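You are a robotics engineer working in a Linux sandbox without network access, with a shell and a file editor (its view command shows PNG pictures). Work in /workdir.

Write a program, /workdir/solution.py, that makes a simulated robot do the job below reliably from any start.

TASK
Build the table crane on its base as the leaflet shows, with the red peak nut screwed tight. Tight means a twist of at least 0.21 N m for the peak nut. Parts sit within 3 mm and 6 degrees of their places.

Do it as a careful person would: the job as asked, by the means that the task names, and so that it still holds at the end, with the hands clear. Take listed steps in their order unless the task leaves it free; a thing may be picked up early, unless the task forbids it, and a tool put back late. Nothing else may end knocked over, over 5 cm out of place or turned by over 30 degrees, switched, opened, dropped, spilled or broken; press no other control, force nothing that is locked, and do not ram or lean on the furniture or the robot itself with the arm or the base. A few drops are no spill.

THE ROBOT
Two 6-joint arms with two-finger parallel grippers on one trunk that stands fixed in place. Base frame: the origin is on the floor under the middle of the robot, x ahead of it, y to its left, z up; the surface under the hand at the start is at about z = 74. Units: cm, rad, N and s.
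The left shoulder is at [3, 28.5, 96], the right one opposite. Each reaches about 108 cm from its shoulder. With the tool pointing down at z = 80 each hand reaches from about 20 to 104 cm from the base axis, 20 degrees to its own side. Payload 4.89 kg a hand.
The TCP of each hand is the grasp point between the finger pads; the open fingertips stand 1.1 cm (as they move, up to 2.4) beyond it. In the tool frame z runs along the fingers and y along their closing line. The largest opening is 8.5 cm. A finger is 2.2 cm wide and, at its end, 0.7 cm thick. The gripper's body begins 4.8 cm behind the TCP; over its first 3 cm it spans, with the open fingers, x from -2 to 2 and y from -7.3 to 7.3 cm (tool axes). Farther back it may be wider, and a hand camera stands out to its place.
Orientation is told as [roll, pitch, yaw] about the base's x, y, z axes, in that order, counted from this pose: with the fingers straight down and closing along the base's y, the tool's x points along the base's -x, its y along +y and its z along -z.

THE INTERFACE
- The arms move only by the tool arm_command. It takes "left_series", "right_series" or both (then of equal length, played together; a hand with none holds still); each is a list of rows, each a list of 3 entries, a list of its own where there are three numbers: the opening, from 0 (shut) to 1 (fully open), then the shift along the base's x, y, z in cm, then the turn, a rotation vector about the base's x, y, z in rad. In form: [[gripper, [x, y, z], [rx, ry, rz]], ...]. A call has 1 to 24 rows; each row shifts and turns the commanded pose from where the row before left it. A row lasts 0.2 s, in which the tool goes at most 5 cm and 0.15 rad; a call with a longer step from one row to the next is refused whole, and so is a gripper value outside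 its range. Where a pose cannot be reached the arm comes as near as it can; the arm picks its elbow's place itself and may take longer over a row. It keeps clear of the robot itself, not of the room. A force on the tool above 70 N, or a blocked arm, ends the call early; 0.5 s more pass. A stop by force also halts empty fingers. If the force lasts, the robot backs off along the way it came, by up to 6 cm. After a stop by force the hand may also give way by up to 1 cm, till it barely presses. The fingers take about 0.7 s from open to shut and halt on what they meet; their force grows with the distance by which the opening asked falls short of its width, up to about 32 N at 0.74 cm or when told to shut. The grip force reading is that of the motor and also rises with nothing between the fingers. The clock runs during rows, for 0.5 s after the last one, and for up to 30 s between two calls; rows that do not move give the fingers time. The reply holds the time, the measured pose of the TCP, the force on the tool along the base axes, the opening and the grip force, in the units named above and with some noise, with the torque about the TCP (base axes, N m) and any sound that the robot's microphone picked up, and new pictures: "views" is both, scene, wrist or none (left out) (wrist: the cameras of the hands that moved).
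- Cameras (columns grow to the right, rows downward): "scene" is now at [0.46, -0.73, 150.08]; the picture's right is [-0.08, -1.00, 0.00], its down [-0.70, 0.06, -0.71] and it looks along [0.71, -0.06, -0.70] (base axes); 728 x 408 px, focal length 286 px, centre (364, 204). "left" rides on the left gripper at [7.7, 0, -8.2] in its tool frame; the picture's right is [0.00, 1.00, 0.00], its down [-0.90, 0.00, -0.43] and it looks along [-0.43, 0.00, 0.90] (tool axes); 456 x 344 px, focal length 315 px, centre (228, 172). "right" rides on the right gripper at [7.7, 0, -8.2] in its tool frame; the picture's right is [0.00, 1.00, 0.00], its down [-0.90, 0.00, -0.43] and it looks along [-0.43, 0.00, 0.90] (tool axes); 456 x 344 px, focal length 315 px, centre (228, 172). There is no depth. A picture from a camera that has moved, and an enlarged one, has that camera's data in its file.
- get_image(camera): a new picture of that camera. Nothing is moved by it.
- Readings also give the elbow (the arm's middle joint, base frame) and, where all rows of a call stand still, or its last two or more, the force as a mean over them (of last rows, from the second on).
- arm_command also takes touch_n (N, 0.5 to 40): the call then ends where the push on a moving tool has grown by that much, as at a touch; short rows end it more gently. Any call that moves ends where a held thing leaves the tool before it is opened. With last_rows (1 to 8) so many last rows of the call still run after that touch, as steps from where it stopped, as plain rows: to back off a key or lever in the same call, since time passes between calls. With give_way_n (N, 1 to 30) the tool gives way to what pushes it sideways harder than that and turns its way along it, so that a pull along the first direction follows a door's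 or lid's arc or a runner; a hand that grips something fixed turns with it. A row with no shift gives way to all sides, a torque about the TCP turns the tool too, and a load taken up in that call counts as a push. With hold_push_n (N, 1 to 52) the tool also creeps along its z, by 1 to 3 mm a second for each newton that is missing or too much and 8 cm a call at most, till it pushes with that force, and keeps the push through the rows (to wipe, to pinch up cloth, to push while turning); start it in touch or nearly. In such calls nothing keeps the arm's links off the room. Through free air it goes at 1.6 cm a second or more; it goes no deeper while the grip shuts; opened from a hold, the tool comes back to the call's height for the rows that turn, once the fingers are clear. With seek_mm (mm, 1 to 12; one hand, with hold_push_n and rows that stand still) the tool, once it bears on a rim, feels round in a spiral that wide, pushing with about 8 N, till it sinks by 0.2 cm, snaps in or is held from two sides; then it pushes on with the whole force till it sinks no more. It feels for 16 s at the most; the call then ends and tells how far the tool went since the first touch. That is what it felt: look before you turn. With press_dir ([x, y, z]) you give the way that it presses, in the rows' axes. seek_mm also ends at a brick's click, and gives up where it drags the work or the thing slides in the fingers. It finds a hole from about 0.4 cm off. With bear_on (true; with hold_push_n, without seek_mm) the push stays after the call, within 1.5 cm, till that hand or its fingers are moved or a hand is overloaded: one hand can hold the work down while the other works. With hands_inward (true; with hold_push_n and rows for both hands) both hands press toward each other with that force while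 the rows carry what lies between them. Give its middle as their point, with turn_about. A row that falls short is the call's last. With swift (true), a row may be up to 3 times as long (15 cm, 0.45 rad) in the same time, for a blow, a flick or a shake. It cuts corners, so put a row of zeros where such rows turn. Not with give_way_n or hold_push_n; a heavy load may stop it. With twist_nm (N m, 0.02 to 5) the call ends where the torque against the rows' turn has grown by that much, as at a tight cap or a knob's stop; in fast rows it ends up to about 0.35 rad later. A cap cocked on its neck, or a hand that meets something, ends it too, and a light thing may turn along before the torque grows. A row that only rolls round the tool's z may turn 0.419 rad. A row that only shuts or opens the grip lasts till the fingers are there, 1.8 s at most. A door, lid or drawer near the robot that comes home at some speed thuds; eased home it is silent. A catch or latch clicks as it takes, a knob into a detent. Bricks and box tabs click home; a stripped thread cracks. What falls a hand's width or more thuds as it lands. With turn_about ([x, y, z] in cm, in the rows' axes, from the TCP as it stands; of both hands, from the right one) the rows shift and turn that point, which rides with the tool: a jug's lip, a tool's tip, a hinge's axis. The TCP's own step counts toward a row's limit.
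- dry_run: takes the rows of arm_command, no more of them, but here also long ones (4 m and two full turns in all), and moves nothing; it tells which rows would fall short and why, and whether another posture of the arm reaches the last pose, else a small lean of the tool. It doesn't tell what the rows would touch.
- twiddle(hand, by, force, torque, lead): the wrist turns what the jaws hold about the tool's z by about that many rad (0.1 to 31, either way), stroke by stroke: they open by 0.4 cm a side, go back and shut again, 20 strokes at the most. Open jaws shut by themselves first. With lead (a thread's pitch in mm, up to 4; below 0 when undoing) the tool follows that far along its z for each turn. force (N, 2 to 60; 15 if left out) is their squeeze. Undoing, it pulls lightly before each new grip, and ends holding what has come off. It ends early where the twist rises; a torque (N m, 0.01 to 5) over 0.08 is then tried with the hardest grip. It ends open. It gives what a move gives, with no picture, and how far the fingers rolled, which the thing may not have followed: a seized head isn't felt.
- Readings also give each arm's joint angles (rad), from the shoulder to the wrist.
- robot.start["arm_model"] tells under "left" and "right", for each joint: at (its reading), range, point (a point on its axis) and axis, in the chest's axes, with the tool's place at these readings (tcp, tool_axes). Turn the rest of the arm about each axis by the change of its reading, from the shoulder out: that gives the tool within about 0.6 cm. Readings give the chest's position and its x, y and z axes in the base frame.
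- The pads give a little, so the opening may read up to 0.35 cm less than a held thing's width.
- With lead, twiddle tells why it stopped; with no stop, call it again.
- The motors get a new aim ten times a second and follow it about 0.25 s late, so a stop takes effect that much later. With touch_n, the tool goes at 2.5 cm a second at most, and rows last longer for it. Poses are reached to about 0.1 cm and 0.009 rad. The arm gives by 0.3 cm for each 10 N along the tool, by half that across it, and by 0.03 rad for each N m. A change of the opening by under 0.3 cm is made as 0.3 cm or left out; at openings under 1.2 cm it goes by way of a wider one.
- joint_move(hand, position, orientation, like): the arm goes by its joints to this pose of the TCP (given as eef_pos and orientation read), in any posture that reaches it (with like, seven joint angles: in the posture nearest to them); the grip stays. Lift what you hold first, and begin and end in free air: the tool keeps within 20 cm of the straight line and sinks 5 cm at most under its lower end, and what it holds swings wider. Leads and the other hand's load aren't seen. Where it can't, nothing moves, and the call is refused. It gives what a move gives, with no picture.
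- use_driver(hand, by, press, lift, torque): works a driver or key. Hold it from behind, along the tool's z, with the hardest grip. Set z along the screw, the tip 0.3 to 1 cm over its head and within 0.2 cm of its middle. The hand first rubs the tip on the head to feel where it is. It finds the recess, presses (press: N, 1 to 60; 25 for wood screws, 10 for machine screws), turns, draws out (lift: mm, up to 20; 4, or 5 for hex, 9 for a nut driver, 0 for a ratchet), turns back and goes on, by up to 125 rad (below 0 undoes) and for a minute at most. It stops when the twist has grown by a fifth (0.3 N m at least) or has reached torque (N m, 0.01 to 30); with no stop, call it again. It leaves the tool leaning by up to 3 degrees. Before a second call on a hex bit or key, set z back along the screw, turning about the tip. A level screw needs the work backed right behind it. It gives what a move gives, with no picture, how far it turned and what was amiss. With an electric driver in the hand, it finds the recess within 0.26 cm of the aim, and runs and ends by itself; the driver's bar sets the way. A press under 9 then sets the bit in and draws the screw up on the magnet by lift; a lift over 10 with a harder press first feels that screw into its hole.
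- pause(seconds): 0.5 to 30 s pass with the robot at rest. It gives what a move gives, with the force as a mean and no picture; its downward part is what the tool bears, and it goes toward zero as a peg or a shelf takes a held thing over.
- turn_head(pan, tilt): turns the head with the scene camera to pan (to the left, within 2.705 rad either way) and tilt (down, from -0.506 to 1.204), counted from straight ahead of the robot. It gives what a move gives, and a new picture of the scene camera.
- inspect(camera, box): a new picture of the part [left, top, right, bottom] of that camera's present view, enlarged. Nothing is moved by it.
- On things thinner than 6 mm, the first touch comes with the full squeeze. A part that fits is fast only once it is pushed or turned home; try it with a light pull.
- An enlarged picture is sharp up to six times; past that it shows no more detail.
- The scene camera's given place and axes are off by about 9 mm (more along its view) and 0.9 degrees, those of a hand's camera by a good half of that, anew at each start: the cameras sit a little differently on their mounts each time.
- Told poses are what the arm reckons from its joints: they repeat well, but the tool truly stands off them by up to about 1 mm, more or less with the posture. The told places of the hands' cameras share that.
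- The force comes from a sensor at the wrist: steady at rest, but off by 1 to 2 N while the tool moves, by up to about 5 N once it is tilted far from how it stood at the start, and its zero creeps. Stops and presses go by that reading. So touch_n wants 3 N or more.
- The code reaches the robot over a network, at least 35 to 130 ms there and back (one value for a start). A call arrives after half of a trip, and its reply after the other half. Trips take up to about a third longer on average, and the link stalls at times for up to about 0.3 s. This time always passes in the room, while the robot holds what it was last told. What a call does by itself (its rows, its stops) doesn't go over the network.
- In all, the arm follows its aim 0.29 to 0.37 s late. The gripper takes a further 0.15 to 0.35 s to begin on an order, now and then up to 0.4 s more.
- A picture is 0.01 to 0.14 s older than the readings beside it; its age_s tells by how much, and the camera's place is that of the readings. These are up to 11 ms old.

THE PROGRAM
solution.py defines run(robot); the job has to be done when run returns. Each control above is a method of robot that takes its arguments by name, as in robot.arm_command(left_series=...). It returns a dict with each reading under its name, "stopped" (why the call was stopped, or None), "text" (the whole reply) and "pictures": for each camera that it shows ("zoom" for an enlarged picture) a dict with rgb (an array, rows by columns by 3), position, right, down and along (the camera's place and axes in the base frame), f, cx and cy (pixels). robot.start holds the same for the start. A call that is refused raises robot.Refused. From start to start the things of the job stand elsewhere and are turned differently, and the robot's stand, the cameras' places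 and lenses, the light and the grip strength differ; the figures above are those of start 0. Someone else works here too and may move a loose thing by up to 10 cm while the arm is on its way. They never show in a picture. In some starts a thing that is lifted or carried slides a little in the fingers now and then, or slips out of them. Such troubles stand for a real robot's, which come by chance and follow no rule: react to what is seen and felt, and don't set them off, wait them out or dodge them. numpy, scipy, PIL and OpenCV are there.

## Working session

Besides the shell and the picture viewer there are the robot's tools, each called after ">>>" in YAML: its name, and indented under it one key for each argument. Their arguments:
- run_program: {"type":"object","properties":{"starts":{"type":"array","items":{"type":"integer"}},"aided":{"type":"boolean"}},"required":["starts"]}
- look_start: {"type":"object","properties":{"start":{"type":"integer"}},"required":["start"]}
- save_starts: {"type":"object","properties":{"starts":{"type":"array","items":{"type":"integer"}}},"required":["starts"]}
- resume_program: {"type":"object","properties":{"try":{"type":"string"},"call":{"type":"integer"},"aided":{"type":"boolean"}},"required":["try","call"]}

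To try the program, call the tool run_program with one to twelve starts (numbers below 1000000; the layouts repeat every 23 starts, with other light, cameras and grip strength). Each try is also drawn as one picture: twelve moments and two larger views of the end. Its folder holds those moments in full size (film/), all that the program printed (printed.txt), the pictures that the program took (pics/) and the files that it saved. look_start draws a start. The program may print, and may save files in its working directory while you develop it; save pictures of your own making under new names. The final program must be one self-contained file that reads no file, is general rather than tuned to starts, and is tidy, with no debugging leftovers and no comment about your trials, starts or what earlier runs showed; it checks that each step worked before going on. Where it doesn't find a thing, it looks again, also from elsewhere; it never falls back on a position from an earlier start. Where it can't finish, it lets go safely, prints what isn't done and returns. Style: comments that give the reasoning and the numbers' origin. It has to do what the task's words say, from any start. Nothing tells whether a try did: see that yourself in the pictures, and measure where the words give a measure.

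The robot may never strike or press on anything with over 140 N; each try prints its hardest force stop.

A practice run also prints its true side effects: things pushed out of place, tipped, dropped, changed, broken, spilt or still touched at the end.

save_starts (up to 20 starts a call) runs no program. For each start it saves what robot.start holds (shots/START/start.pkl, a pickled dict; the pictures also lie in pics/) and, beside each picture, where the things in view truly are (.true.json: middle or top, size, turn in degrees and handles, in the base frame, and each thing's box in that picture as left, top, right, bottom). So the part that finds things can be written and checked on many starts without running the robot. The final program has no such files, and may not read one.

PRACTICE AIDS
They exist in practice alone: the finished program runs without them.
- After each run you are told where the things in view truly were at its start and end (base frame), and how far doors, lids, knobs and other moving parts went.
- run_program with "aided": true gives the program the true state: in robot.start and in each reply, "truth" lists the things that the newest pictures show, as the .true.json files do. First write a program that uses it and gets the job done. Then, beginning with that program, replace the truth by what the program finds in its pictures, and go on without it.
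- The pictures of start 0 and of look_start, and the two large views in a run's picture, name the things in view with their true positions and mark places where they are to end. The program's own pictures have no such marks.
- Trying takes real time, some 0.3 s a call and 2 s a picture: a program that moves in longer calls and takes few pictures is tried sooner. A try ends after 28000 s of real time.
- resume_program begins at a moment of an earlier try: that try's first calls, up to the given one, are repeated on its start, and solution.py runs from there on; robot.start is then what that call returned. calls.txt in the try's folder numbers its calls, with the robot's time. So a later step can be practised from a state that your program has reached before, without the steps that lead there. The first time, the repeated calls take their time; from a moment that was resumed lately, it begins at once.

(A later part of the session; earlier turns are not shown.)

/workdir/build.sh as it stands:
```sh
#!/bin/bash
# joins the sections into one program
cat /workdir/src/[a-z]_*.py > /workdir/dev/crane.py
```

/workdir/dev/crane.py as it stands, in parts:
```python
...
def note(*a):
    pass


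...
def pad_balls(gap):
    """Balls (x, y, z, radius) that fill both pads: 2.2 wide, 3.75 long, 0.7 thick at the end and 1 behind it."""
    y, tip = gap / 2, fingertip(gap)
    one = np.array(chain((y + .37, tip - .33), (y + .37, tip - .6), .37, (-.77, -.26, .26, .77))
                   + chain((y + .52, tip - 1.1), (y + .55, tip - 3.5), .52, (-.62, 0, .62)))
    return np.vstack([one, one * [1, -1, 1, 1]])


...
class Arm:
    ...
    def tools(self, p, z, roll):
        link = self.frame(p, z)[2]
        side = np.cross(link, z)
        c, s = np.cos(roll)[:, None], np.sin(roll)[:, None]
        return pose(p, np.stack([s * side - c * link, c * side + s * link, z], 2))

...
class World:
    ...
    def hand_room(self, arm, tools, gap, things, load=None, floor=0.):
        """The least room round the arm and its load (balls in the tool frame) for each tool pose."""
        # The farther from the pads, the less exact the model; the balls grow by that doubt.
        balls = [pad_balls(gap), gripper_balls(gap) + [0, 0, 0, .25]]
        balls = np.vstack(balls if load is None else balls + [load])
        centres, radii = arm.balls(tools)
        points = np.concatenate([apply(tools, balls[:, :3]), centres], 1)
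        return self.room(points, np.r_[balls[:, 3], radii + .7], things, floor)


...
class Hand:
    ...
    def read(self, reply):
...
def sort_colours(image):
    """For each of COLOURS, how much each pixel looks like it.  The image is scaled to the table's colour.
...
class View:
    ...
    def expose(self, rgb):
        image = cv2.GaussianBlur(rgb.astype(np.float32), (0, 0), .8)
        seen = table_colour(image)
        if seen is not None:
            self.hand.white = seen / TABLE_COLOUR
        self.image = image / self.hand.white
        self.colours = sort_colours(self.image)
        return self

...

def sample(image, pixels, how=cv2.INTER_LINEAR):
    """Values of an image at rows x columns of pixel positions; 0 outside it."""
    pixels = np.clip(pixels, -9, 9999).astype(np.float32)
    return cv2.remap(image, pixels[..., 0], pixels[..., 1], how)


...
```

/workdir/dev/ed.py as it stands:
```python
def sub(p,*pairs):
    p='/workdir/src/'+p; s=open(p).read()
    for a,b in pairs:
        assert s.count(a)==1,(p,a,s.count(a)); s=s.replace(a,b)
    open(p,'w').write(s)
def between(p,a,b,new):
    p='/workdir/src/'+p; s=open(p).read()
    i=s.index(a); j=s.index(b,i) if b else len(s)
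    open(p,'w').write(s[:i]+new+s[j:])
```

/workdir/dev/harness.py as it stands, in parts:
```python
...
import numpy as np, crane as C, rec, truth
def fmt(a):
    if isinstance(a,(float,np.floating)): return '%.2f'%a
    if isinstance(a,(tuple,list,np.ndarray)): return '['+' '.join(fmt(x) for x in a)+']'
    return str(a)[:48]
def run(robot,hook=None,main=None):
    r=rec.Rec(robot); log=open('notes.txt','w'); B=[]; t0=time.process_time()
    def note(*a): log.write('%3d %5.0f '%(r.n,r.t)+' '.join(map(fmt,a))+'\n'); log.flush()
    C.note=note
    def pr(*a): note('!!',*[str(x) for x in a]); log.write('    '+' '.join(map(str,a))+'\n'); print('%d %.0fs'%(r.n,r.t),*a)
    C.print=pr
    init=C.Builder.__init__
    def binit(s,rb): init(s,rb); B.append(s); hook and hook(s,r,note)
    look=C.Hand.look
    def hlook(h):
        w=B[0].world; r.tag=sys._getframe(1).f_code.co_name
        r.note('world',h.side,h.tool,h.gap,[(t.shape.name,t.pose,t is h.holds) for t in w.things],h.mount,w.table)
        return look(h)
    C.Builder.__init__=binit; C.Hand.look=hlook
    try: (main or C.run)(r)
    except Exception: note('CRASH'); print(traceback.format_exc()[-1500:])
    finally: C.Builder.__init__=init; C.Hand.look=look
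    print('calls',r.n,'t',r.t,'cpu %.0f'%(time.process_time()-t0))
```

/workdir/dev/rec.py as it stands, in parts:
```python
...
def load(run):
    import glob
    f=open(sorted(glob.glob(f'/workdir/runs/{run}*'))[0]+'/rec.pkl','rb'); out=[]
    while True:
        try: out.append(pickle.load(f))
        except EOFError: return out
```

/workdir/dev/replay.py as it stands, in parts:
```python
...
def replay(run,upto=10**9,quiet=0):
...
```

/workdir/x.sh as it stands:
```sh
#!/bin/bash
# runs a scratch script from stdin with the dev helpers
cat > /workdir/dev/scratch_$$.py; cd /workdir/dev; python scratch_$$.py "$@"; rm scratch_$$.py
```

```bash
cd /workdir; cat dev/rec.py dev/t8.py dev/sheet.py; head -60 runs/013_start2/calls.txt; cat runs/013_start2/notes.txt | head -150
```

```text
"""Development only: records every call and reply."""
import pickle,time,numpy as np
class Rec:
    def __init__(s,robot):
        s._r=robot; s.start=robot.start; s.Refused=robot.Refused; s.f=open('rec.pkl','wb'); s.n=0; s.tag=''; s.last=robot.start; s.t=0
        pickle.dump(('start',{},dict(robot.start),''),s.f)
    def note(s,*a): pickle.dump(('note',a,None,s.tag),s.f); s.f.flush()
    def __getattr__(s,name):
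        fn=getattr(s._r,name)
        def call(**k):
            s.n+=1
            try: r=fn(**k)
            except s.Refused as e: pickle.dump((name,k,{'refused':str(e)},s.tag),s.f); raise
            s.last=r; s.t=r.get('t',s.t)
            pickle.dump((name,k,dict(r),s.tag),s.f); s.f.flush()
            return r
        return call
def load(run):
    import glob
    f=open(sorted(glob.glob(f'/workdir/runs/{run}*'))[0]+'/rec.pkl','rb'); out=[]
    while True:
        try: out.append(pickle.load(f))
        except EOFError: return out
"""offline run of the planner"""
from vt import *
class FR: start=pickle.load(open('/workdir/shots/0/start.pkl','rb'))
H=[Hand(FR,h) for h in('left','right')]
def sim(w,tag,verbose=False):
    P=Planner(w,H); w.spots=grid(np.arange(62,92,2.),np.arange(-44,45,2.)); o=[]; t0=time.time(); n=0; worst=0
    while len(w.crane)<16 and n<40:
        n+=1; t1=time.time()
        try: m=P.next_move()
        except Trouble as e: o.append('FAIL '+str(e)); break
        worst=max(worst,time.time()-t1); t=m.thing; nm=t.shape.name; arm=m.hand.arm
        rise=STEPS[len(w.crane)-1].depth+1 if m.final else LIFT
        if find_way(w,arm,m.hand.rest,shifted(m.pick,LIFT*UP),m.grip.open,w.things) is None: o.append('NOWAY-to-'+nm)
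        if nm!='base' and not True: o.append('NOWAY-carry-'+nm)
        old=t.middle; t.pose=m.place@inverse(m.grip.tool)
        if find_way(w,arm,shifted(m.place,LIFT*UP),m.hand.rest,m.grip.open,w.things) is None: o.append('NOWAY-from-'+nm)
        roll=abs(np.arcsin(m.pick[2,1]))/DEG
        d='%s%s'%(m.hand.side[0].upper(),nm[:4])+('(%.1f p%.0f t%.0f%s)'%(m.cost,m.grip.pitch/DEG,tilts(m.pick)/DEG,' r%.0f'%roll if roll>2 else '') if m.cost>1.2 or verbose else '')
        if m.final: w.crane.append(t); o.append(d)
        else: o.append('*'+d+'%s>%s'%(old[:2].round().astype(int),t.middle[:2].round().astype(int)))
    print(tag,'n=%d %.0fs max %.0f:'%(n,time.time()-t0,worst),*o,flush=True)
if __name__=='__main__':
    for i in map(int,sys.argv[1:]): sim(truth.world(K,i),i)
import sys
from PIL import Image, ImageDraw
import numpy as np
def sheet(files,out,cols=4,gamma=1.0,scale=1.0):
    ims=[Image.open(f).convert('RGB') if isinstance(f,str) else Image.fromarray(f) for f in files]
    if scale!=1: ims=[i.resize((int(i.width*scale),int(i.height*scale)),Image.LANCZOS) for i in ims]
    w=max(i.width for i in ims);h=max(i.height for i in ims)
    W=Image.new('RGB',(w*min(cols,len(ims)),h*((len(ims)+cols-1)//cols)))
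    for k,i in enumerate(ims):
        if gamma!=1: i=Image.fromarray((255*(np.asarray(i)/255.)**gamma).astype('uint8'))
        if isinstance(files[k],str): ImageDraw.Draw(i).text((3,3),files[k].split('/')[-1],fill=(255,255,0))
        W.paste(i,((k%cols)*w,(k//cols)*h))
    W.save(out)
if __name__=='__main__':
    sheet(sys.argv[4:],sys.argv[1],int(sys.argv[2]),float(sys.argv[3]))
1 3.1 s arm_command
2 5.4 s arm_command
3 5.4 s get_image
4 7.3 s arm_command
5 7.4 s get_image
6 9.8 s arm_command
7 9.9 s get_image
8 11.6 s arm_command
9 11.6 s get_image
10 14.9 s arm_command
11 17.2 s arm_command
12 17.2 s get_image
13 19.1 s arm_command
14 19.2 s get_image
15 21.6 s arm_command
16 21.7 s get_image
17 23.4 s arm_command
18 23.4 s get_image
19 25.8 s arm_command
20 25.8 s get_image
21 29.1 s arm_command
22 29.2 s get_image
23 32.5 s arm_command
24 32.5 s get_image
25 36.0 s arm_command
26 36.1 s get_image
27 40.6 s arm_command
28 44.4 s arm_command
29 44.5 s get_image
30 47.8 s arm_command
31 47.8 s get_image
32 51.3 s arm_command
33 51.4 s get_image
34 54.6 s arm_command
35 54.7 s get_image
36 76.2 s arm_command
37 79.9 s arm_command
38 80.0 s get_image
39 83.3 s arm_command
40 85.4 s arm_command
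41 88.5 s arm_command
42 88.6 s get_image
43 89.7 s arm_command
44 89.7 s get_image
45 90.9 s arm_command
46 94.6 s arm_command
47 97.3 s arm_command
48 99.5 s arm_command
49 100.8 s arm_command
50 102.7 s arm_command
51 102.8 s get_image
52 105.9 s arm_command
53 106.0 s get_image
54 111.1 s arm_command
55 111.1 s get_image
56 113.6 s arm_command
57 113.6 s get_image
58 117.1 s arm_command
59 119.4 s arm_command
60 123.1 s arm_command
 18    23 found base 0.79 [80.77 -1.03 74.51] 1.99 0
 35    55 residual 0.47 8
 35    55 residual 0.43 8
 35    55 residual 0.42 8
 35    55 calibrated [0.55 -0.10 -0.09 -0.01 0.01 -0.00 -0.35 0.12 -0.42 -0.00 -0.00 -0.01 0.29 -0.18 0.15 0.01]
 35    55 found mast 0.87 [78.35 -36.75 77.02] 1.22 0
 35    55 found mast 0.85 [67.45 -26.79 77.01] 0.26 0
 35    55 found mast 0.87 [76.49 -29.22 77.03] 0.23 0
 35    55 found jib 0.82 [92.76 -5.78 74.87] 0.47 0
 35    55 found deck 0.72 [81.83 -15.61 75.58] 0.26 0
 35    55 found stand 0.82 [84.38 -31.89 76.64] 0.57 0
 35    55 found slab 0.96 [80.86 28.50 74.87] 0.30 0
 35    55 found slab 0.95 [83.23 14.91 74.91] 0.38 0
 35    55 found slab 0.93 [63.66 -12.99 74.91] 0.65 0
 35    55 found slab 0.94 [67.13 -2.56 74.96] 0.43 0
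 35    55 found cab 0.82 [86.99 -25.38 75.51] 0.39 0
 35    55 found winch 0.75 [74.30 15.42 75.41] 0.60 0
 35    55 found nut 0.77 [65.34 -35.68 75.41] 100.52 0
 35    55 found hook 0.83 [91.67 -39.50 75.40] 81.15 0
 35    55 found counterweight 0.86 [99.89 16.05 75.52] 0.41 0
 35    55 found counterweight 0.90 [93.59 16.77 75.54] 0.34 0
 35    55 move right slab True 0.39 0.00 0.43
 38    80 refit slab [0.98 1.00] [0.19 0.02]
 39    83 at pick None [0.02 0.06 0.03]
 40    85 gap 3.59 3.60
 42    88 in hand slab 0.69 1 [-0.03 -0.01 0.07] [-0.58 -0.42 0.20] 3.59
 42    88 built base 0.84 0.60 [-0.04 0.13 -0.01] [-0.03 -0.01 0.00]
 44    90 in hand slab 0.67 1 [0.00 0.00 -0.01] [0.10 -0.12 0.01] 3.59
 44    90 built base 0.84 1.16 [-0.00 0.02 -0.02] [-0.09 0.01 -0.01]
 45    91 above [0.01 -0.01 3.42]
 47    97 push 3 stopped in row 11 (right hand): the force on the [0.04 -0.03 0.02] [0.50 0.20 0.30]
 48   100 push 12 stopped in row 7 (right hand): the force on the  [0.03 -0.02 0.02] [0.20 0.50 0.20]
 51   103 built base 0.84 0.82 [0.01 -0.02 -0.00] [-0.27 0.01 0.03]
 51   103 seated slab 0.48 0.93 [-0.02 0.03 0.07] [0.68 0.20 0.00]
 55   111 built base 0.64 2.37 [0.00 -0.00 0.01] [-0.00 -0.07 -0.01]
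 55   111 seated slab 0.64 2.84 [-0.01 0.12 0.17] [0.37 -0.13 0.03]
 55   111 move right slab True 0.40 0.00 0.65
 57   114 refit slab [0.92 1.00] [0.21 0.00]
 58   117 at pick None [0.04 -0.01 0.02]
 59   119 gap 3.59 3.60
 61   123 in hand slab 0.81 1 [-0.06 0.01 0.03] [0.23 -0.03 0.27] 3.59
 61   123 built base 0.82 0.59 [0.01 -0.07 0.04] [0.23 0.08 0.03]
 63   124 in hand slab 0.84 1 [0.00 -0.00 -0.00] [-0.09 -0.01 0.01] 3.59
 63   124 built base 0.81 1.19 [-0.01 0.02 0.00] [-0.01 -0.00 -0.00]
 64   125 above [-0.01 -0.03 3.51]
 66   132 push 3 stopped in row 12 (right hand): the force on the [0.01 -0.01 -0.05] [0.70 0.00 0.80]
 67   134 push 12 None [0.01 0.01 -0.05] [-0.30 -0.90 9.70]
 70   138 built base 0.83 0.74 [-0.00 -0.02 -0.02] [-0.16 -0.00 -0.15]
 70   138 seated slab 0.47 0.93 [0.01 0.06 0.01] [0.54 -0.34 0.04]
 74   146 built base 0.64 2.21 [0.01 -0.00 0.01] [-0.03 0.01 0.01]
 74   146 seated slab 0.55 2.85 [-0.03 0.20 0.17] [0.52 0.80 0.24]
 74   146 move left slab True 0.32 0.00 0.38
 77   154 refit slab [0.97 1.00] [0.07 0.00]
 78   158 at pick None [0.07 0.02 -0.01]
 79   160 gap 3.59 3.60
 81   164 in hand slab 0.76 1 [0.00 0.02 0.01] [0.20 -0.22 0.19] 3.59
 81   164 built base 0.83 0.64 [0.07 -0.00 0.03] [0.25 -0.05 0.13]
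 83   165 in hand slab 0.74 1 [0.00 -0.00 -0.00] [-0.24 -0.05 -0.02] 3.59
 83   165 built base 0.83 1.22 [0.01 -0.01 0.01] [0.02 -0.02 0.09]
 84   166 above [-0.02 0.02 1.87]
 85   170 push 3 stopped in row 16 (left hand): the force on the  [0.01 0.05 0.06] [0.30 -0.20 -0.60]
 86   172 push 12 None [0.02 0.03 0.03] [-1.50 2.30 9.10]
 89   176 built base 0.81 0.66 [-0.01 -0.00 0.00] [-0.05 0.02 -0.03]
 89   176 seated slab 0.49 1.00 [0.02 0.03 0.05] [0.29 0.13 0.22]
 93   186 built base 0.81 1.98 [-0.00 0.03 -0.07] [0.32 -0.04 -0.01]
 93   186 seated slab 0.71 3.00 [-0.03 -0.04 -0.05] [-0.67 1.60 0.20]
 93   186 move left slab True 0.29 0.00 0.30
 95   191 refit slab [0.95 1.00] [0.17 0.00]
 96   194 at pick None [-0.04 0.00 -0.00]
 97   196 gap 3.59 3.60
 99   201 in hand slab 0.78 1 [-0.03 0.01 0.02] [0.17 -0.01 -0.03] 3.59
 99   201 built base 0.89 0.56 [-0.00 -0.06 0.08] [-0.25 0.07 -0.16]
101   202 in hand slab 0.74 1 [-0.00 -0.00 0.00] [-0.14 -0.00 0.01] 3.59
101   202 built base 0.87 1.10 [-0.00 0.01 0.02] [-0.08 0.02 -0.01]
102   203 above [-0.05 -0.03 1.83]
103   207 push 3 stopped in row 16 (left hand): the force on the  [-0.06 -0.01 -0.01] [-0.90 0.00 0.40]
104   209 push 12 stopped in row 7 (left hand): the force on the t [0.02 -0.03 -0.02] [-1.30 -0.20 0.90]
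107   212 built base 0.85 0.57 [-0.00 -0.03 -0.01] [0.02 -0.02 0.11]
107   212 seated slab 0.57 1.00 [-0.04 -0.00 0.01] [0.33 0.19 -0.18]
107   212 move right mast True 0.00 0.00 0.26
110   221 refit mast [0.69 1.00] [0.24 0.04]
111   225 at pick None [0.05 0.03 -0.06]
112   227 gap 4.37 4.40
114   231 in hand mast 0.54 15 [0.03 0.00 -0.12] [-0.51 -0.35 0.44] 4.37
114   231 built base 0.83 0.27 [-0.07 0.14 -0.03] [0.07 -0.02 -0.09]
116   232 in hand mast 0.45 15 [-0.20 -0.04 0.53] [-0.44 12.89 -0.36] 4.37
116   232 built base 0.85 0.60 [0.00 -0.04 -0.00] [-0.01 -0.02 0.03]
117   234 above [0.05 -0.04 1.94]
118   237 push 3 stopped in row 9 (right hand): the force on the  [0.04 -0.08 1.01] [0.40 0.10 2.30]
119   239 push 12 stopped in row 7 (right hand): the force on the  [0.03 -0.06 1.01] [0.10 0.60 2.40]
122   241 in hand mast FAILED 0.38
122   241 !! Step 5: the mast sits askew in the fingers.
    Step 5: the mast sits askew in the fingers.
124   245 in hand mast 0.48 15 [0.45 0.03 -0.35] [0.28 -15.12 -0.05] 4.37
126   250 down stopped in row 13 (right hand): the force on the [0.02 0.04 0.08]
129   253 refit mast [0.69 1.00] [0.27 0.04]
129   253 move right mast True 0.00 0.00 2.01
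131   255 refit mast [0.71 1.00] [0.04 0.01]
132   259 at pick None [-0.03 -0.01 -0.04]
133   261 gap 4.37 4.40
135   265 in hand mast 0.53 15 [-0.53 0.00 0.09] [-0.04 8.63 0.39] 4.37
135   265 built base 0.81 0.27 [0.02 0.01 0.02] [-0.00 0.02 0.06]
137   266 in hand mast 0.51 15 [0.43 -0.00 -0.10] [0.45 -11.05 0.38] 4.37
137   266 built base 0.88 0.67 [0.00 0.01 0.00] [0.09 -0.01 -0.08]
138   268 above [0.00 0.04 1.91]
139   270 push 3 stopped in row 8 (right hand): the force on the  [0.02 0.04 1.37] [-0.60 0.60 1.30]
140   272 push 12 stopped in row 7 (right hand): the force on the  [0.05 0.05 1.36] [-0.40 0.20 1.80]
143   275 in hand mast 0.66 15 [-0.19 0.01 0.10] [-0.28 5.54 -0.57] 4.37
143   275 built base 0.74 0.29 [-0.02 0.01 -0.01] [-0.10 0.02 0.03]
145   276 in hand mast 0.55 15 [-0.01 0.00 0.01] [-0.07 0.13 -0.25] 4.37
145   276 built base 0.82 0.67 [0.00 0.00 0.00] [0.08 -0.04 0.03]
146   278 above [0.04 0.03 1.89]
147   280 push 3 stopped in row 10 (right hand): the force on the [0.02 0.03 0.91] [-0.20 -0.40 0.10]
148   284 push 12 None [0.05 0.04 -0.04] [-0.50 -0.40 9.80]
151   287 built base 0.85 0.38 [0.02 -0.05 0.00] [-0.04 0.04 0.07]
151   287 seated mast 0.78 1.00 [0.04 0.20 0.03] [1.90 -0.23 -0.25]
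151   287 move right mast True 0.01 0.00 0.23
153   290 refit mast [0.72 1.00] [0.23 0.03]
154   294 at pick None [0.03 -0.00 0.04]
155   296 gap 4.37 4.40
157   299 in hand mast 0.67 1 [-0.17 0.01 0.04] [-0.06 2.05 0.19] 4.37
157   299 built mast 0.58 0.51 [-0.07 -0.06 -0.02] [-0.44 0.13 0.36]
159   300 in hand mast 0.66 1 [-0.03 -0.00 0.02] [0.18 0.30 -0.09] 4.37
159   300 built mast 0.65 0.85 [0.01 0.01 -0.00] [0.55 -0.08 -0.34]
160   302 above [0.02 -0.06 1.97]
161   304 push 3 stopped in row 10 (right hand): the force on the [0.09 -0.07 1.01] [0.60 0.90 0.90]
162   307 push 10 None [0.03 0.01 -0.01] [3.40 -0.40 8.50]
165   311 built mast 0.87 0.29 [0.03 -0.03 -0.00] [-0.09 -0.04 0.16]
165   311 seated mast 0.72 1.00 [-0.03 -0.07 -0.00] [1.31 0.02 -0.03]
165   311 move right mast True 0.00 0.00 1.22
167   314 refit mast [0.74 1.00] [0.22 0.04]
168   318 at pick None [0.01 0.07 -0.01]
169   319 gap 4.37 4.40
171   323 in hand mast 0.50 15 [-0.02 0.01 -0.02] [-0.50 -0.61 0.21] 4.37
171   323 built mast 0.66 0.52 [-0.03 0.01 0.01] [0.38 0.04 0.18]
173   324 in hand mast 0.55 15 [0.04 -0.01 -0.01] [0.35 -0.58 0.18] 4.37
173   324 built mast 0.63 0.87 [0.01 0.01 -0.02] [-0.06 -0.01 -0.06]
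174   326 above [0.01 -0.04 1.88]
175   330 push 3 stopped in row 16 (right hand): the force on the [0.08 -0.04 0.12] [0.50 0.90 1.80]
176   332 push 10 stopped in row 8 (right hand): the force on the  [0.05 0.03 0.09] [0.40 -0.10 2.00]
179   335 built mast 0.56 0.30 [-0.06 0.08 0.00] [-0.15 -0.04 -2.74]
179   335 seated mast 0.77 1.00 [0.05 -0.04 -0.01] [0.87 0.18 2.72]
179   335 move right deck True 0.08 0.00 0.26
181   340 refit deck [0.65 1.00] [0.08 0.01]
182   343 at pick None [0.01 0.05 -0.02]
183   345 gap 5.40 5.36
185   350 in hand deck 0.70 1 [-0.08 -0.01 -0.05] [0.08 -1.44 0.54] 5.40
185   350 built mast 0.64 0.50 [0.03 -0.00 -0.01] [-0.32 0.06 0.41]
187   351 in hand deck 0.69 1 [0.02 -0.00 -0.02] [0.20 -0.19 0.22] 5.40
187   351 built mast 0.64 0.93 [0.01 0.01 -0.01] [0.06 -0.02 0.11]
```

```bash
cd /workdir; ./build.sh; cd dev; /usr/bin/time -v python replay.py 013 47 2>&1 | egrep "Maximum res|Elapsed|cpu|END" | tail -32; cat /sys/fs/cgroup/memory.max 2>/dev/null; free -m; df -h /workdir; cat ../runs/011_start2/calls.txt | tail -3; env | grep -i -E "thread|omp|blas"
```

```text
               total        used        free      shared  buff/cache   available
Mem:            3984         362        3470          13         372        3622
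Swap:              0           0           0
Filesystem      Size  Used Avail Use% Mounted on
/dev/vda        252G  2.1G   80G   3% /
32 45.6 s get_image
33 49.1 s arm_command
34 49.2 s get_image
```

```bash
cd /workdir; ./x.sh <<'EOF'
import resource,replay,time
t=time.time()
b=replay.replay('013',47)
print(resource.getrusage(resource.RUSAGE_SELF).ru_maxrss/1e3,'MB',time.time()-t)
import rec,pickle
L=rec.load('013'); print(resource.getrusage(resource.RUSAGE_SELF).ru_maxrss/1e3,'MB')
EOF
ls -la runs/013_start2; python -c "
import threadpoolctl" ; python -c "
import numpy,cv2; numpy.show_config(); print(cv2.getNumThreads())" | egrep -i "name|^[0-9]" | head
```

```text
 18    23 cpu   1 found base 0.79 [80.77 -1.03 74.51] 1.99 0
 26    36 cpu   7 calibrated right [-0.46 -0.18 -0.31 -0.01 0.00 -0.01 0.25 -0.12 -0.04 0.01] [0.84 0.84 0.84 0.83]
 35    55 cpu  14 calibrated left [0.60 -0.16 0.02 -0.01 0.01 -0.00 0.35 -0.21 0.13 0.01] [0.87 0.84 0.88 0.86]
 35    55 cpu  15 found mast 0.87 [78.45 -36.68 76.88] 0.63 0
 35    55 cpu  15 found mast 0.86 [67.61 -26.70 76.92] 0.35 0
 35    55 cpu  15 found mast 0.87 [76.59 -29.16 76.92] 0.21 0
 35    55 cpu  16 found jib 0.89 [92.77 -5.80 74.80] 0.21 0
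 35    55 cpu  18 found deck 0.72 [81.85 -15.56 75.54] 0.52 0
 35    55 cpu  18 found slab 0.92 [80.88 28.48 74.77] 0.31 0
 35    55 cpu  18 found slab 0.93 [83.30 14.92 74.75] 0.32 0
 35    55 cpu  19 found slab 0.95 [63.71 -12.89 74.81] 1.30 0
 35    55 cpu  19 found slab 0.95 [67.07 -2.67 74.73] 0.42 0
 35    55 cpu  19 found cab 0.83 [87.12 -25.22 75.43] 0.47 0
 35    55 cpu  20 found winch 0.78 [74.35 15.47 75.23] 0.34 0
 35    55 cpu  20 found nut 0.78 [65.51 -35.58 75.29] 100.19 0
 35    55 cpu  21 found hook 0.84 [91.95 -39.36 75.30] 80.79 0
 35    55 cpu  21 found counterweight 0.91 [99.92 16.08 75.51] 0.73 0
 35    55 cpu  21 found counterweight 0.91 [93.67 16.77 75.39] 0.64 0
 35    55 cpu  22 found stand 0.82 [84.53 -31.78 76.54] 0.49 0
 35    55 cpu  24 move right slab True 0.39 0.00 0.42
 38    80 cpu  24 refit slab 0.97 [0.09 0.00]
 39    83 cpu  24 at pick None [0.14 0.02 0.25]
 40    85 cpu  24 gap 3.59 3.60
 42    88 cpu  24 in hand slab 0.93 [0.13 -0.04 0.25] [-0.76 -0.80 -0.14] 3.59
 42    88 cpu  24 built base 0.85 0.63 [0.03 0.01 0.00] [0.02 0.00 0.08]
 44    90 cpu  24 in hand slab 0.93 [0.00 0.00 -0.01] [0.15 -0.12 0.01] 3.59
 44    90 cpu  24 built base 0.86 1.22 [0.00 0.01 -0.01] [-0.05 0.05 -0.00]
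 45    91 cpu  24 above [-0.03 -0.04 3.41]
 47    97 cpu  24 push stopped in row 11 (right hand): the force on the [-0.00 -0.06 0.01] [0.50 0.20 0.30]
END end
602.8 MB 24.111917972564697
602.8 MB
total 124504
drwxr-xr-x  4 agent agent      4096 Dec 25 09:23 .
drwxr-xr-x 22 agent agent      4096 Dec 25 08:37 ..
-rw-r--r--  1 agent agent     16731 Jan  1  1970 calls.txt
drwxr-xr-x  2 agent agent      4096 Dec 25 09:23 film
-rw-r--r--  1 agent agent   1398779 Jan  1  1970 film.png
-rw-r--r--  1 agent agent     18742 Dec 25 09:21 notes.txt
drwxr-xr-x  2 agent agent     20480 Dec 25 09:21 pics
-rw-r--r--  1 agent agent       842 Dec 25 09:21 printed.txt
-rw-r--r--  1 agent agent 125999195 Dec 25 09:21 rec.pkl
-rw-r--r--  1 agent agent        96 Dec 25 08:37 solution.py
      "name": "gcc",
      "name": "cython",
      "name": "gcc",
      "name": "scipy-openblas",
      "name": "scipy-openblas",
2Traceback (most recent call last):
  File "<string>", line 2, in <module>
    import threadpoolctl
ModuleNotFoundError: No module named 'threadpoolctl'
numpy/__config__.py:155: UserWarning: Install `pyyaml` for better output
  warnings.warn("Install `pyyaml` for better output", stacklevel=1)
```

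```bash
cd /workdir; ./x.sh <<'EOF'
from ed import *
sub('d_world.py',("""        # The farther from the pads, the less exact the model; the balls grow by that doubt.
        balls = [pad_balls(gap)""","""        if len(tools) > 200:
            return np.concatenate([self.hand_room(arm, tools[k:k + 200], gap, things, load, np.resize(floor, len(tools))[k:k + 200])
                                   for k in range(0, len(tools), 200)])
        # The farther from the pads, the less exact the model; the balls grow by that doubt.
        balls = [pad_balls(gap)"""))
sub('g_view.py',("        self.colours = sort_colours(self.image)\n","        self.colours = {name: likeness.astype(np.float16) for name, likeness in sort_colours(self.image).items()}\n"),
("    return cv2.remap(image, pixels","    return cv2.remap(np.asarray(image, np.float32), pixels"))
sub('g_view.py',("""        self.colours = {name: likeness.astype(np.float16) for name, likeness in sort_colours(self.image).items()}
""","        self.colours = sort_colours(self.image)\n"),("np.asarray(image, np.float32), pixels","image, pixels"))
EOF
python - <<'EOF'
p='/workdir/dev/harness.py'; s=open(p).read()
s=s.replace("def note(*a): log.write('%3d %5.0f '%(r.n,r.t)+","def note(*a): log.write('%3d %5.0f %4.0f '%(r.n,r.t,time.time()-w0)+")
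s=s.replace("t0=time.process_time()\n","t0=time.process_time(); w0=time.time()\n")
s=s.replace("        w=B[0].world; r.tag","        if r.t>LIMIT: raise RuntimeError('dev time limit')\n        w=B[0].world; r.tag")
s=s.replace("def fmt(a):","LIMIT=1250\ndef fmt(a):")
s=s.replace("print('calls',r.n,'t',r.t,'cpu %.0f'%(time.process_time()-t0))","import resource; print('calls',r.n,'t',r.t,'cpu %.0f real %.0f'%(time.process_time()-t0,time.time()-w0),'MB',resource.getrusage(resource.RUSAGE_SELF).ru_maxrss//1000)")
open(p,'w').write(s)
EOF
./build.sh; cat dev/harness.py; ./x.sh <<'EOF'
import resource,replay,time
t=time.time()
b=replay.replay('013',47,36)
print(resource.getrusage(resource.RUSAGE_SELF).ru_maxrss/1e3,'MB',time.time()-t)
EOF
python -m pyflakes dev/crane.py 2>&1 | head
```

```text
"""Development only: runs the program with recording and notes in a file."""
import sys,time,traceback,pickle; sys.path.insert(0,'/workdir/dev')
import numpy as np, crane as C, rec, truth
LIMIT=1250
def fmt(a):
    if isinstance(a,(float,np.floating)): return '%.2f'%a
    if isinstance(a,(tuple,list,np.ndarray)): return '['+' '.join(fmt(x) for x in a)+']'
    return str(a)[:48]
def run(robot,hook=None,main=None):
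    r=rec.Rec(robot); log=open('notes.txt','w'); B=[]; t0=time.process_time(); w0=time.time()
    def note(*a): log.write('%3d %5.0f %4.0f '%(r.n,r.t,time.time()-w0)+' '.join(map(fmt,a))+'\n'); log.flush()
    C.note=note
    def pr(*a): note('!!',*[str(x) for x in a]); log.write('    '+' '.join(map(str,a))+'\n'); print('%d %.0fs'%(r.n,r.t),*a)
    C.print=pr
    init=C.Builder.__init__
    def binit(s,rb): init(s,rb); B.append(s); hook and hook(s,r,note)
    look=C.Hand.look
    def hlook(h):
        if r.t>LIMIT: raise RuntimeError('dev time limit')
        w=B[0].world; r.tag=sys._getframe(1).f_code.co_name
        r.note('world',h.side,h.tool,h.gap,[(t.shape.name,t.pose,t is h.holds) for t in w.things],h.mount,w.table)
        return look(h)
    C.Builder.__init__=binit; C.Hand.look=hlook
    try: (main or C.run)(r)
    except Exception: note('CRASH'); print(traceback.format_exc()[-1500:])
    finally: C.Builder.__init__=init; C.Hand.look=look
    import resource; print('calls',r.n,'t',r.t,'cpu %.0f real %.0f'%(time.process_time()-t0,time.time()-w0),'MB',resource.getrusage(resource.RUSAGE_SELF).ru_maxrss//1000)
 38    80 cpu  23 refit slab 0.97 [0.09 0.00]
 39    83 cpu  23 at pick None [0.14 0.02 0.25]
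 40    85 cpu  23 gap 3.59 3.60
 42    88 cpu  23 in hand slab 0.93 [0.13 -0.04 0.25] [-0.76 -0.80 -0.14] 3.59
 42    88 cpu  23 built base 0.85 0.63 [0.03 0.01 0.00] [0.02 0.00 0.08]
 44    90 cpu  23 in hand slab 0.93 [0.00 0.00 -0.01] [0.15 -0.12 0.01] 3.59
 44    90 cpu  23 built base 0.86 1.22 [0.00 0.01 -0.01] [-0.05 0.05 -0.00]
 45    91 cpu  23 above [-0.03 -0.04 3.41]
 47    97 cpu  23 push stopped in row 11 (right hand): the force on the [-0.00 -0.06 0.01] [0.50 0.20 0.30]
END end
494.02 MB 23.10233759880066
python3.13: No module named pyflakes
```

>>> run_program:
  starts: [2,10,18,1,0,19]
  aided: true

```text
start 2: the program ran to its end; ended at 684 s after 267 calls; force stops 0; side effects: none; picture: runs/014_start2/film.png
truly, at the start (base frame, cm): crane base middle [81.1, -1.2, 75.9], turned -82.0 degrees; ballast slab middle [83.3, 14.9, 74.8], turned 164.0 degrees; ballast slab middle [80.9, 28.6, 74.8], turned 4.0 degrees; ballast slab middle [63.8, -13.0, 74.8], turned -26.0 degrees; ballast slab middle [67.1, -2.7, 74.8], turned 66.0 degrees; mast section middle [78.4, -36.7, 77.3], turned 9.0 degrees; mast section middle [67.6, -26.8, 77.3], turned 164.0 degrees; mast section middle [76.6, -29.2, 77.3], turned 31.0 degrees; slewing deck middle [82.0, -16.5, 76.7], turned 9.0 degrees; crane jib middle [92.8, -7.4, 75.1], turned -92.0 degrees; crane cab middle [87.1, -25.3, 75.5], turned -66.0 degrees; counterweight middle [93.7, 16.8, 75.5], turned -78.0 degrees; counterweight middle [100.0, 16.2, 75.5], turned -132.0 degrees; crane winch middle [74.4, 15.4, 75.5], turned 63.0 degrees; hook block middle [91.6, -41.2, 74.9], turned 170.0 degrees; peak nut middle [65.9, -36.0, 75.3], turned -36.0 degrees
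truly, at the end (base frame, cm): crane base middle [81.1, -1.2, 75.9], turned -82.0 degrees; ballast slab middle [80.3, 4.5, 77.4], turned 98.0 degrees; ballast slab middle [81.9, -7.0, 77.4], turned 98.0 degrees; ballast slab middle [80.3, 4.5, 75.8], turned -82.0 degrees; ballast slab middle [81.9, -7.0, 75.8], turned 98.0 degrees; mast section middle [82.2, -10.5, 86.3], turned 6.0 degrees; mast section middle [81.0, -1.2, 78.9], turned -172.0 degrees; mast section middle [81.6, -5.3, 84.1], turned 8.0 degrees; slewing deck middle [81.3, -15.2, 89.1], turned -83.0 degrees; crane jib middle [82.8, -17.7, 86.8], turned -85.0 degrees; crane cab middle [87.2, -25.3, 75.5], turned -67.0 degrees; counterweight middle [100.0, 16.2, 75.5], turned -132.0 degrees; crane winch middle [74.4, 15.4, 75.5], turned 63.0 degrees; hook block middle [83.6, -26.5, 75.3], turned -179.0 degrees; peak nut middle [82.9, -18.1, 91.6], turned -127.0 degrees
240 622s Step 11: the hook is not to be seen in its place.
249 643s Step 11: no hand can take the hook to its place.
257 660s Step 11: no hand can take the hook to its place.
265 678s Step 11: no hand can take the hook to its place.
265 678s Gave up: step 11 went wrong too often. Not built in: hook, winch, cab, counterweight, counterweight. The nut is tight.
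calls 267 t 684.1 cpu 58 real 2847 MB 372

start 10: the program ran to its end; ended at 298 s after 94 calls; force stops 0; side effects: none; picture: runs/014_start10/film.png
truly, at the start (base frame, cm): crane base middle [89.0, 5.7, 75.9], turned -175.0 degrees; ballast slab middle [68.8, 2.0, 74.8], turned -20.0 degrees; ballast slab middle [79.6, 45.7, 74.8], turned -168.0 degrees; ballast slab middle [98.3, 21.5, 74.8], turned -91.0 degrees; ballast slab middle [80.0, 26.1, 74.8], turned -175.0 degrees; mast section middle [81.0, -39.5, 77.3], turned 15.0 degrees; mast section middle [77.0, -17.0, 77.3], turned 172.0 degrees; mast section middle [70.9, -9.4, 77.3], turned 136.0 degrees; slewing deck middle [73.5, -28.9, 76.7], turned 156.0 degrees; crane jib middle [101.5, -20.8, 75.1], turned 92.0 degrees; crane cab middle [86.5, -32.2, 75.5], turned -143.0 degrees; counterweight middle [71.3, 35.9, 75.5], turned -174.0 degrees; counterweight middle [72.6, 10.0, 75.5], turned -102.0 degrees; crane winch middle [94.0, 27.9, 75.5], turned 11.0 degrees; hook block middle [87.3, -10.0, 74.9], turned -167.0 degrees; peak nut middle [92.9, -11.6, 75.3], turned -1.0 degrees
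truly, at the end (base frame, cm): crane base middle [86.2, 8.5, 75.9], turned -174.0 degrees; ballast slab middle [77.8, 6.9, 75.6], turned 6.0 degrees; ballast slab middle [79.6, 45.7, 74.8], turned -168.0 degrees; ballast slab middle [98.3, 21.5, 74.8], turned -91.0 degrees; ballast slab middle [80.0, 26.1, 74.8], turned -175.0 degrees; mast section middle [81.0, -39.5, 77.3], turned 15.0 degrees; mast section middle [77.0, -17.0, 77.3], turned 172.0 degrees; mast section middle [70.9, -9.4, 77.3], turned 136.0 degrees; slewing deck middle [73.5, -28.9, 76.7], turned 156.0 degrees; crane jib middle [101.5, -20.8, 75.1], turned 92.0 degrees; crane cab middle [86.5, -32.2, 75.5], turned -143.0 degrees; counterweight middle [71.3, 35.9, 75.5], turned -174.0 degrees; counterweight middle [72.6, 10.0, 75.5], turned -102.0 degrees; crane winch middle [94.0, 27.9, 75.5], turned 11.0 degrees; hook block middle [87.3, -10.0, 74.9], turned -167.0 degrees; peak nut middle [92.9, -11.6, 75.3], turned -1.0 degrees
49 112s Step 1: the slab has left the fingers.
84 245s Step 1: no hand can take the slab to its place.
88 281s Step 1: no hand can take the slab to its place.
92 290s Step 1: no hand can take the slab to its place.
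92 290s Gave up: step 1 went wrong too often. Not built in: slab, slab, slab, slab, mast, mast, mast, deck, jib, nut, hook, winch, cab, counterweight, counterweight. The nut is not tight.
calls 94 t 298.1 cpu 151 real 987 MB 364

start 18: the program ran to its end; ended at 1252 s after 388 calls; force stops 0; side effects: none; picture: runs/014_start18/film.png
truly, at the start (base frame, cm): crane base middle [80.2, -12.9, 75.9], turned -85.0 degrees; ballast slab middle [65.3, 2.4, 74.8], turned -55.0 degrees; ballast slab middle [74.3, 21.9, 74.8], turned 22.0 degrees; ballast slab middle [75.6, 3.9, 74.8], turned 13.0 degrees; ballast slab middle [93.5, 22.6, 74.8], turned -2.0 degrees; mast section middle [94.9, -41.5, 77.3], turned 22.0 degrees; mast section middle [63.4, -19.5, 77.3], turned 161.0 degrees; mast section middle [65.7, -29.0, 77.3], turned 167.0 degrees; slewing deck middle [63.5, -8.0, 76.7], turned 131.0 degrees; crane jib middle [91.3, -14.9, 75.1], turned -90.0 degrees; crane cab middle [84.0, -31.0, 75.5], turned 61.0 degrees; counterweight middle [100.0, -1.9, 75.5], turned 170.0 degrees; counterweight middle [66.3, 15.4, 75.5], turned 119.0 degrees; crane winch middle [86.9, 6.0, 75.5], turned -5.0 degrees; hook block middle [99.4, -16.9, 74.9], turned -169.0 degrees; peak nut middle [69.2, -34.6, 75.3], turned 180.0 degrees
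truly, at the end (base frame, cm): crane base middle [80.2, -12.9, 75.9], turned -85.0 degrees; ballast slab middle [80.7, -18.7, 75.8], turned -86.0 degrees; ballast slab middle [80.6, -18.8, 77.4], turned 94.0 degrees; ballast slab middle [79.8, -7.2, 75.8], turned 94.0 degrees; ballast slab middle [79.7, -7.1, 77.4], turned 95.0 degrees; mast section middle [81.0, -23.7, 87.3], turned 4.0 degrees; mast section middle [80.6, -19.4, 83.8], turned -176.0 degrees; mast section middle [80.3, -15.3, 79.6], turned -175.0 degrees; slewing deck middle [79.9, -27.9, 90.2], turned -86.0 degrees; crane jib middle [81.4, -30.3, 87.5], turned -86.0 degrees; crane cab middle [84.0, -31.0, 75.5], turned 61.0 degrees; counterweight middle [78.9, 16.1, 75.5], turned 151.0 degrees; counterweight middle [66.3, 15.4, 75.5], turned 119.0 degrees; crane winch middle [86.9, 6.0, 75.5], turned -5.0 degrees; hook block middle [81.8, -36.4, 75.3], turned 17.0 degrees; peak nut middle [81.5, -31.1, 92.3], turned 8.0 degrees
276 724s Step 11: the hook is not to be seen in its place.
325 925s Step 11: the hook is nowhere to be seen.
374 1157s Step 11: the hook is nowhere to be seen.
Traceback (most recent call last):
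  File "/workdir/dev/harness.py", line 24, in run
    try: (main or C.run)(r)
         ~~~~~~~~~~~~~~~^^^
  File "/workdir/dev/crane.py", line 2167, in run
    builder.build()
    ~~~~~~~~~~~~~^^
  File "/workdir/dev/crane.py", line 1848, in build
    elif self.work():
         ~~~~~~~~~^^
  File "/workdir/dev/crane.py", line 1883, in work
    watcher.look_round(point)
    ~~~~~~~~~~~~~~~~~~^^^^^^^
  File "/workdir/dev/crane.py", line 1807, in look_round
    for more in rounds():
                ~~~~~~^^
  File "/workdir/dev/crane.py", line 1803, in rounds
    yield self.survey(hand)
          ~~~~~~~~~~~^^^^^^
  File "/workdir/dev/crane.py", line 1554, in survey
    views.append(hand.look())
                 ~~~~~~~~~^^
  File "/workdir/dev/harness.py", line 19, in hlook
    if r.t>LIMIT: raise RuntimeError('dev time limit')
                  ^^^^^^^^^^^^^^^^^^^^^^^^^^^^^^^^^^^^
RuntimeError: dev time limit

calls 388 t 1251.9 cpu 428 real 4251 MB 378

start 1: the program ran to its end; ended at 927 s after 557 calls; force stops 0; side effects: none; picture: runs/014_start1/film.png
truly, at the start (base frame, cm): crane base middle [82.5, -6.6, 75.9], turned -79.0 degrees; ballast slab middle [73.8, 12.8, 74.8], turned -109.0 degrees; ballast slab middle [64.0, 34.2, 74.8], turned -38.0 degrees; ballast slab middle [67.2, -19.8, 74.8], turned 77.0 degrees; ballast slab middle [63.9, 21.6, 74.8], turned 157.0 degrees; mast section middle [65.8, -33.4, 77.3], turned 51.0 degrees; mast section middle [87.6, -47.7, 77.3], turned 172.0 degrees; mast section middle [75.9, -46.2, 77.3], turned -88.0 degrees; slewing deck middle [63.2, -3.9, 76.7], turned 156.0 degrees; crane jib middle [96.8, -8.1, 75.1], turned 94.0 degrees; crane cab middle [87.5, -30.5, 75.5], turned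 -102.0 degrees; counterweight middle [86.0, 16.3, 75.5], turned -92.0 degrees; counterweight middle [88.7, 6.1, 75.5], turned 165.0 degrees; crane winch middle [79.8, 20.2, 75.5], turned 71.0 degrees; hook block middle [88.7, -23.9, 74.9], turned -127.0 degrees; peak nut middle [76.8, -29.3, 75.3], turned 114.0 degrees
truly, at the end (base frame, cm): crane base middle [82.4, -6.6, 75.9], turned -80.0 degrees; ballast slab middle [67.0, 12.0, 74.8], turned -60.0 degrees; ballast slab middle [67.1, 28.1, 74.8], turned -90.0 degrees; ballast slab middle [77.0, -15.0, 75.7], turned 91.0 degrees; ballast slab middle [73.6, -20.3, 74.8], turned 86.0 degrees; mast section middle [65.8, -33.4, 77.3], turned 51.0 degrees; mast section middle [87.6, -47.7, 77.3], turned 172.0 degrees; mast section middle [75.9, -46.2, 77.3], turned -88.0 degrees; slewing deck middle [63.2, -3.9, 76.7], turned 156.0 degrees; crane jib middle [96.8, -8.1, 75.1], turned 94.0 degrees; crane cab middle [87.5, -30.5, 75.5], turned -102.0 degrees; counterweight middle [86.0, 16.3, 75.5], turned -92.0 degrees; counterweight middle [88.7, 6.1, 75.5], turned 165.0 degrees; crane winch middle [79.8, 20.2, 75.5], turned 71.0 degrees; hook block middle [88.7, -23.9, 74.9], turned -127.0 degrees; peak nut middle [76.8, -29.3, 75.3], turned 114.0 degrees
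41 93s Step 1: the slab has left the fingers.
95 177s Step 1: the slab does not go in.
155 270s Step 1: the slab does not go in.
217 373s Step 1: the slab does not go in.
234 414s Step 1: the slab has left the fingers.
244 433s Step 1: the fingers did not close on the slab as they should.
297 513s Step 1: the slab does not go in.
358 608s Step 1: the slab does not go in.
419 702s Step 1: the slab does not go in.
436 742s Step 1: the slab has left the fingers.
489 819s Step 1: the slab does not go in.
549 911s Step 1: the slab does not go in.
549 911s Gave up: step 1 went wrong too often. Not built in: slab, slab, slab, slab, mast, mast, mast, deck, jib, nut, hook, winch, cab, counterweight, counterweight. The nut is not tight.
calls 557 t 927.4 cpu 88 real 3441 MB 369

start 0: the program ran to its end; ended at 871 s after 338 calls; force stops 0; side effects: none; picture: runs/014_start0/film.png
truly, at the start (base frame, cm): crane base middle [71.7, -7.0, 75.9], turned -32.0 degrees; ballast slab middle [76.1, 21.4, 74.8], turned -87.0 degrees; ballast slab middle [91.1, 38.9, 74.8], turned -142.0 degrees; ballast slab middle [84.6, 10.0, 74.8], turned 160.0 degrees; ballast slab middle [79.3, 35.0, 74.8], turned -56.0 degrees; mast section middle [63.5, -26.7, 77.3], turned 41.0 degrees; mast section middle [72.3, -49.2, 77.3], turned 93.0 degrees; mast section middle [72.2, -37.6, 77.3], turned 93.0 degrees; slewing deck middle [93.6, -32.5, 76.7], turned 175.0 degrees; crane jib middle [95.3, -7.3, 75.1], turned -91.0 degrees; crane cab middle [85.0, -43.3, 75.5], turned -146.0 degrees; counterweight middle [68.9, 37.3, 75.5], turned 163.0 degrees; counterweight middle [66.9, 9.3, 75.5], turned -44.0 degrees; crane winch middle [62.9, 19.5, 75.5], turned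 -180.0 degrees; hook block middle [87.4, -20.0, 74.9], turned -170.0 degrees; peak nut middle [81.5, -23.5, 75.3], turned 10.0 degrees
truly, at the end (base frame, cm): crane base middle [71.7, -7.0, 75.9], turned -32.0 degrees; ballast slab middle [76.6, -10.1, 75.8], turned -32.0 degrees; ballast slab middle [76.6, -10.0, 77.4], turned -32.0 degrees; ballast slab middle [66.8, -3.9, 77.4], turned 148.0 degrees; ballast slab middle [66.8, -3.9, 75.8], turned -32.0 degrees; mast section middle [71.7, -7.0, 78.9], turned 58.0 degrees; mast section middle [81.9, -13.6, 77.0], turned -31.0 degrees; mast section middle [77.5, -10.9, 80.6], turned -32.0 degrees; slewing deck middle [86.0, -17.7, 80.1], turned -36.0 degrees; crane jib middle [89.7, -18.7, 79.6], turned -37.0 degrees; crane cab middle [85.0, -43.3, 75.5], turned -146.0 degrees; counterweight middle [68.9, 37.3, 75.5], turned 163.0 degrees; counterweight middle [66.9, 9.3, 75.5], turned -44.0 degrees; crane winch middle [62.9, 19.5, 75.5], turned -180.0 degrees; hook block middle [100.7, -27.7, 75.5], turned 18.0 degrees; peak nut middle [87.8, -17.3, 83.8], turned 136.0 degrees
267 708s Step 11: the hook is not to be seen in its place.
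314 809s Step 11: the hook is nowhere to be seen.
328 850s Step 11: the hook has left the fingers.
332 856s Step 11: no hand can take the hook to its place.
336 866s Step 11: no hand can take the hook to its place.
336 866s Gave up: step 11 went wrong too often. Not built in: hook, winch, cab, counterweight, counterweight. The nut is tight.
calls 338 t 871.0 cpu 92 real 3417 MB 369

start 19: the program ran to its end; ended at 824 s after 316 calls; force stops 0; side effects: none; picture: runs/014_start19/film.png
truly, at the start (base frame, cm): crane base middle [78.2, -4.3, 75.9], turned -92.0 degrees; ballast slab middle [66.5, 40.5, 74.8], turned -144.0 degrees; ballast slab middle [78.7, 18.2, 74.8], turned 141.0 degrees; ballast slab middle [78.2, 39.3, 74.8], turned -1.0 degrees; ballast slab middle [90.4, 21.7, 74.8], turned 99.0 degrees; mast section middle [61.8, -19.2, 77.3], turned 85.0 degrees; mast section middle [72.5, -37.3, 77.3], turned -174.0 degrees; mast section middle [64.0, -27.5, 77.3], turned 85.0 degrees; slewing deck middle [74.9, -18.6, 76.7], turned -76.0 degrees; crane jib middle [93.9, -12.2, 75.1], turned -90.0 degrees; crane cab middle [61.0, -1.1, 75.5], turned 36.0 degrees; counterweight middle [94.2, 33.0, 75.5], turned 64.0 degrees; counterweight middle [63.1, 31.8, 75.5], turned 49.0 degrees; crane winch middle [78.8, 29.2, 75.5], turned 142.0 degrees; hook block middle [62.0, -8.9, 74.9], turned 11.0 degrees; peak nut middle [87.4, -21.5, 75.3], turned 143.0 degrees
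truly, at the end (base frame, cm): crane base middle [78.2, -4.3, 75.9], turned -92.0 degrees; ballast slab middle [78.0, -10.1, 77.4], turned -91.0 degrees; ballast slab middle [78.4, 1.5, 75.8], turned 88.0 degrees; ballast slab middle [78.4, 1.4, 77.4], turned -92.0 degrees; ballast slab middle [78.0, -10.1, 75.8], turned 89.0 degrees; mast section middle [78.2, -16.5, 76.2], turned -119.0 degrees; mast section middle [78.2, -9.8, 80.4], turned 178.0 degrees; mast section middle [78.2, -4.3, 78.9], turned 88.0 degrees; slewing deck middle [72.7, -26.7, 76.7], turned -74.0 degrees; crane jib middle [74.9, -29.8, 77.4], turned -75.0 degrees; crane cab middle [61.0, -1.1, 75.5], turned 36.0 degrees; counterweight middle [94.2, 33.0, 75.5], turned 64.0 degrees; counterweight middle [63.1, 31.8, 75.5], turned 49.0 degrees; crane winch middle [78.8, 29.2, 75.5], turned 142.0 degrees; hook block middle [68.9, -32.0, 74.9], turned -92.0 degrees; peak nut middle [74.0, -26.3, 80.7], turned -161.0 degrees
81 167s Step 4: the slab has left the fingers.
91 190s Step 4: the slab has left the fingers.
177 355s Step 10: the nut is no longer where it was.
264 689s Step 11: the hook is not to be seen in its place.
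289 740s Step 11: the jib is not where it was.
299 758s Step 11: the slab is no longer in its place.
for found in self.candidates(shape, self.sights(views), tumbled):
                 ~~~~~~~~~~~~~~~^^^^^^^^^^^^^^^^^^^^^^^^^^^^^^^^^^^^
  File "/workdir/dev/crane.py", line 1762, in candidates
    for score, T in search(shape, sights, floor, cells, rests, LEANING if tumbled > 1 else RESTING):
                    ~~~~~~^^^^^^^^^^^^^^^^^^^^^^^^^^^^^^^^^^^^^^^^^^^^^^^^^^^^^^^^^^^^^^^^^^^^^^^^^
  File "/workdir/dev/crane.py", line 1463, in search
    poses = [fit(shape, T, chosen, doubt) for T in rough_poses(shape, chosen, spot, floor, rests, count)] if chosen else []
                                                   ~~~~~~~~~~~^^^^^^^^^^^^^^^^^^^^^^^^^^^^^^^^^^^^^^^^^^
  File "/workdir/dev/crane.py", line 1428, in rough_poses
    pixels, depth = sight.view.project(at_height(spot + np.dstack(np.meshgrid(steps, steps)), z))
                                                                  ~~~~~~~~~~~^^^^^^^^^^^^^^
    output = tuple(x.copy() for x in output)
    output = tuple(x.copy() for x in output)
                   ~~~~~~^^
numpy._core._exceptions._ArrayMemoryError: Unable to allocate 334. TiB for an array with shape (6775539, 6775539) and data type float64

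calls 316 t 823.7 cpu 199 real 3320 MB 561
```

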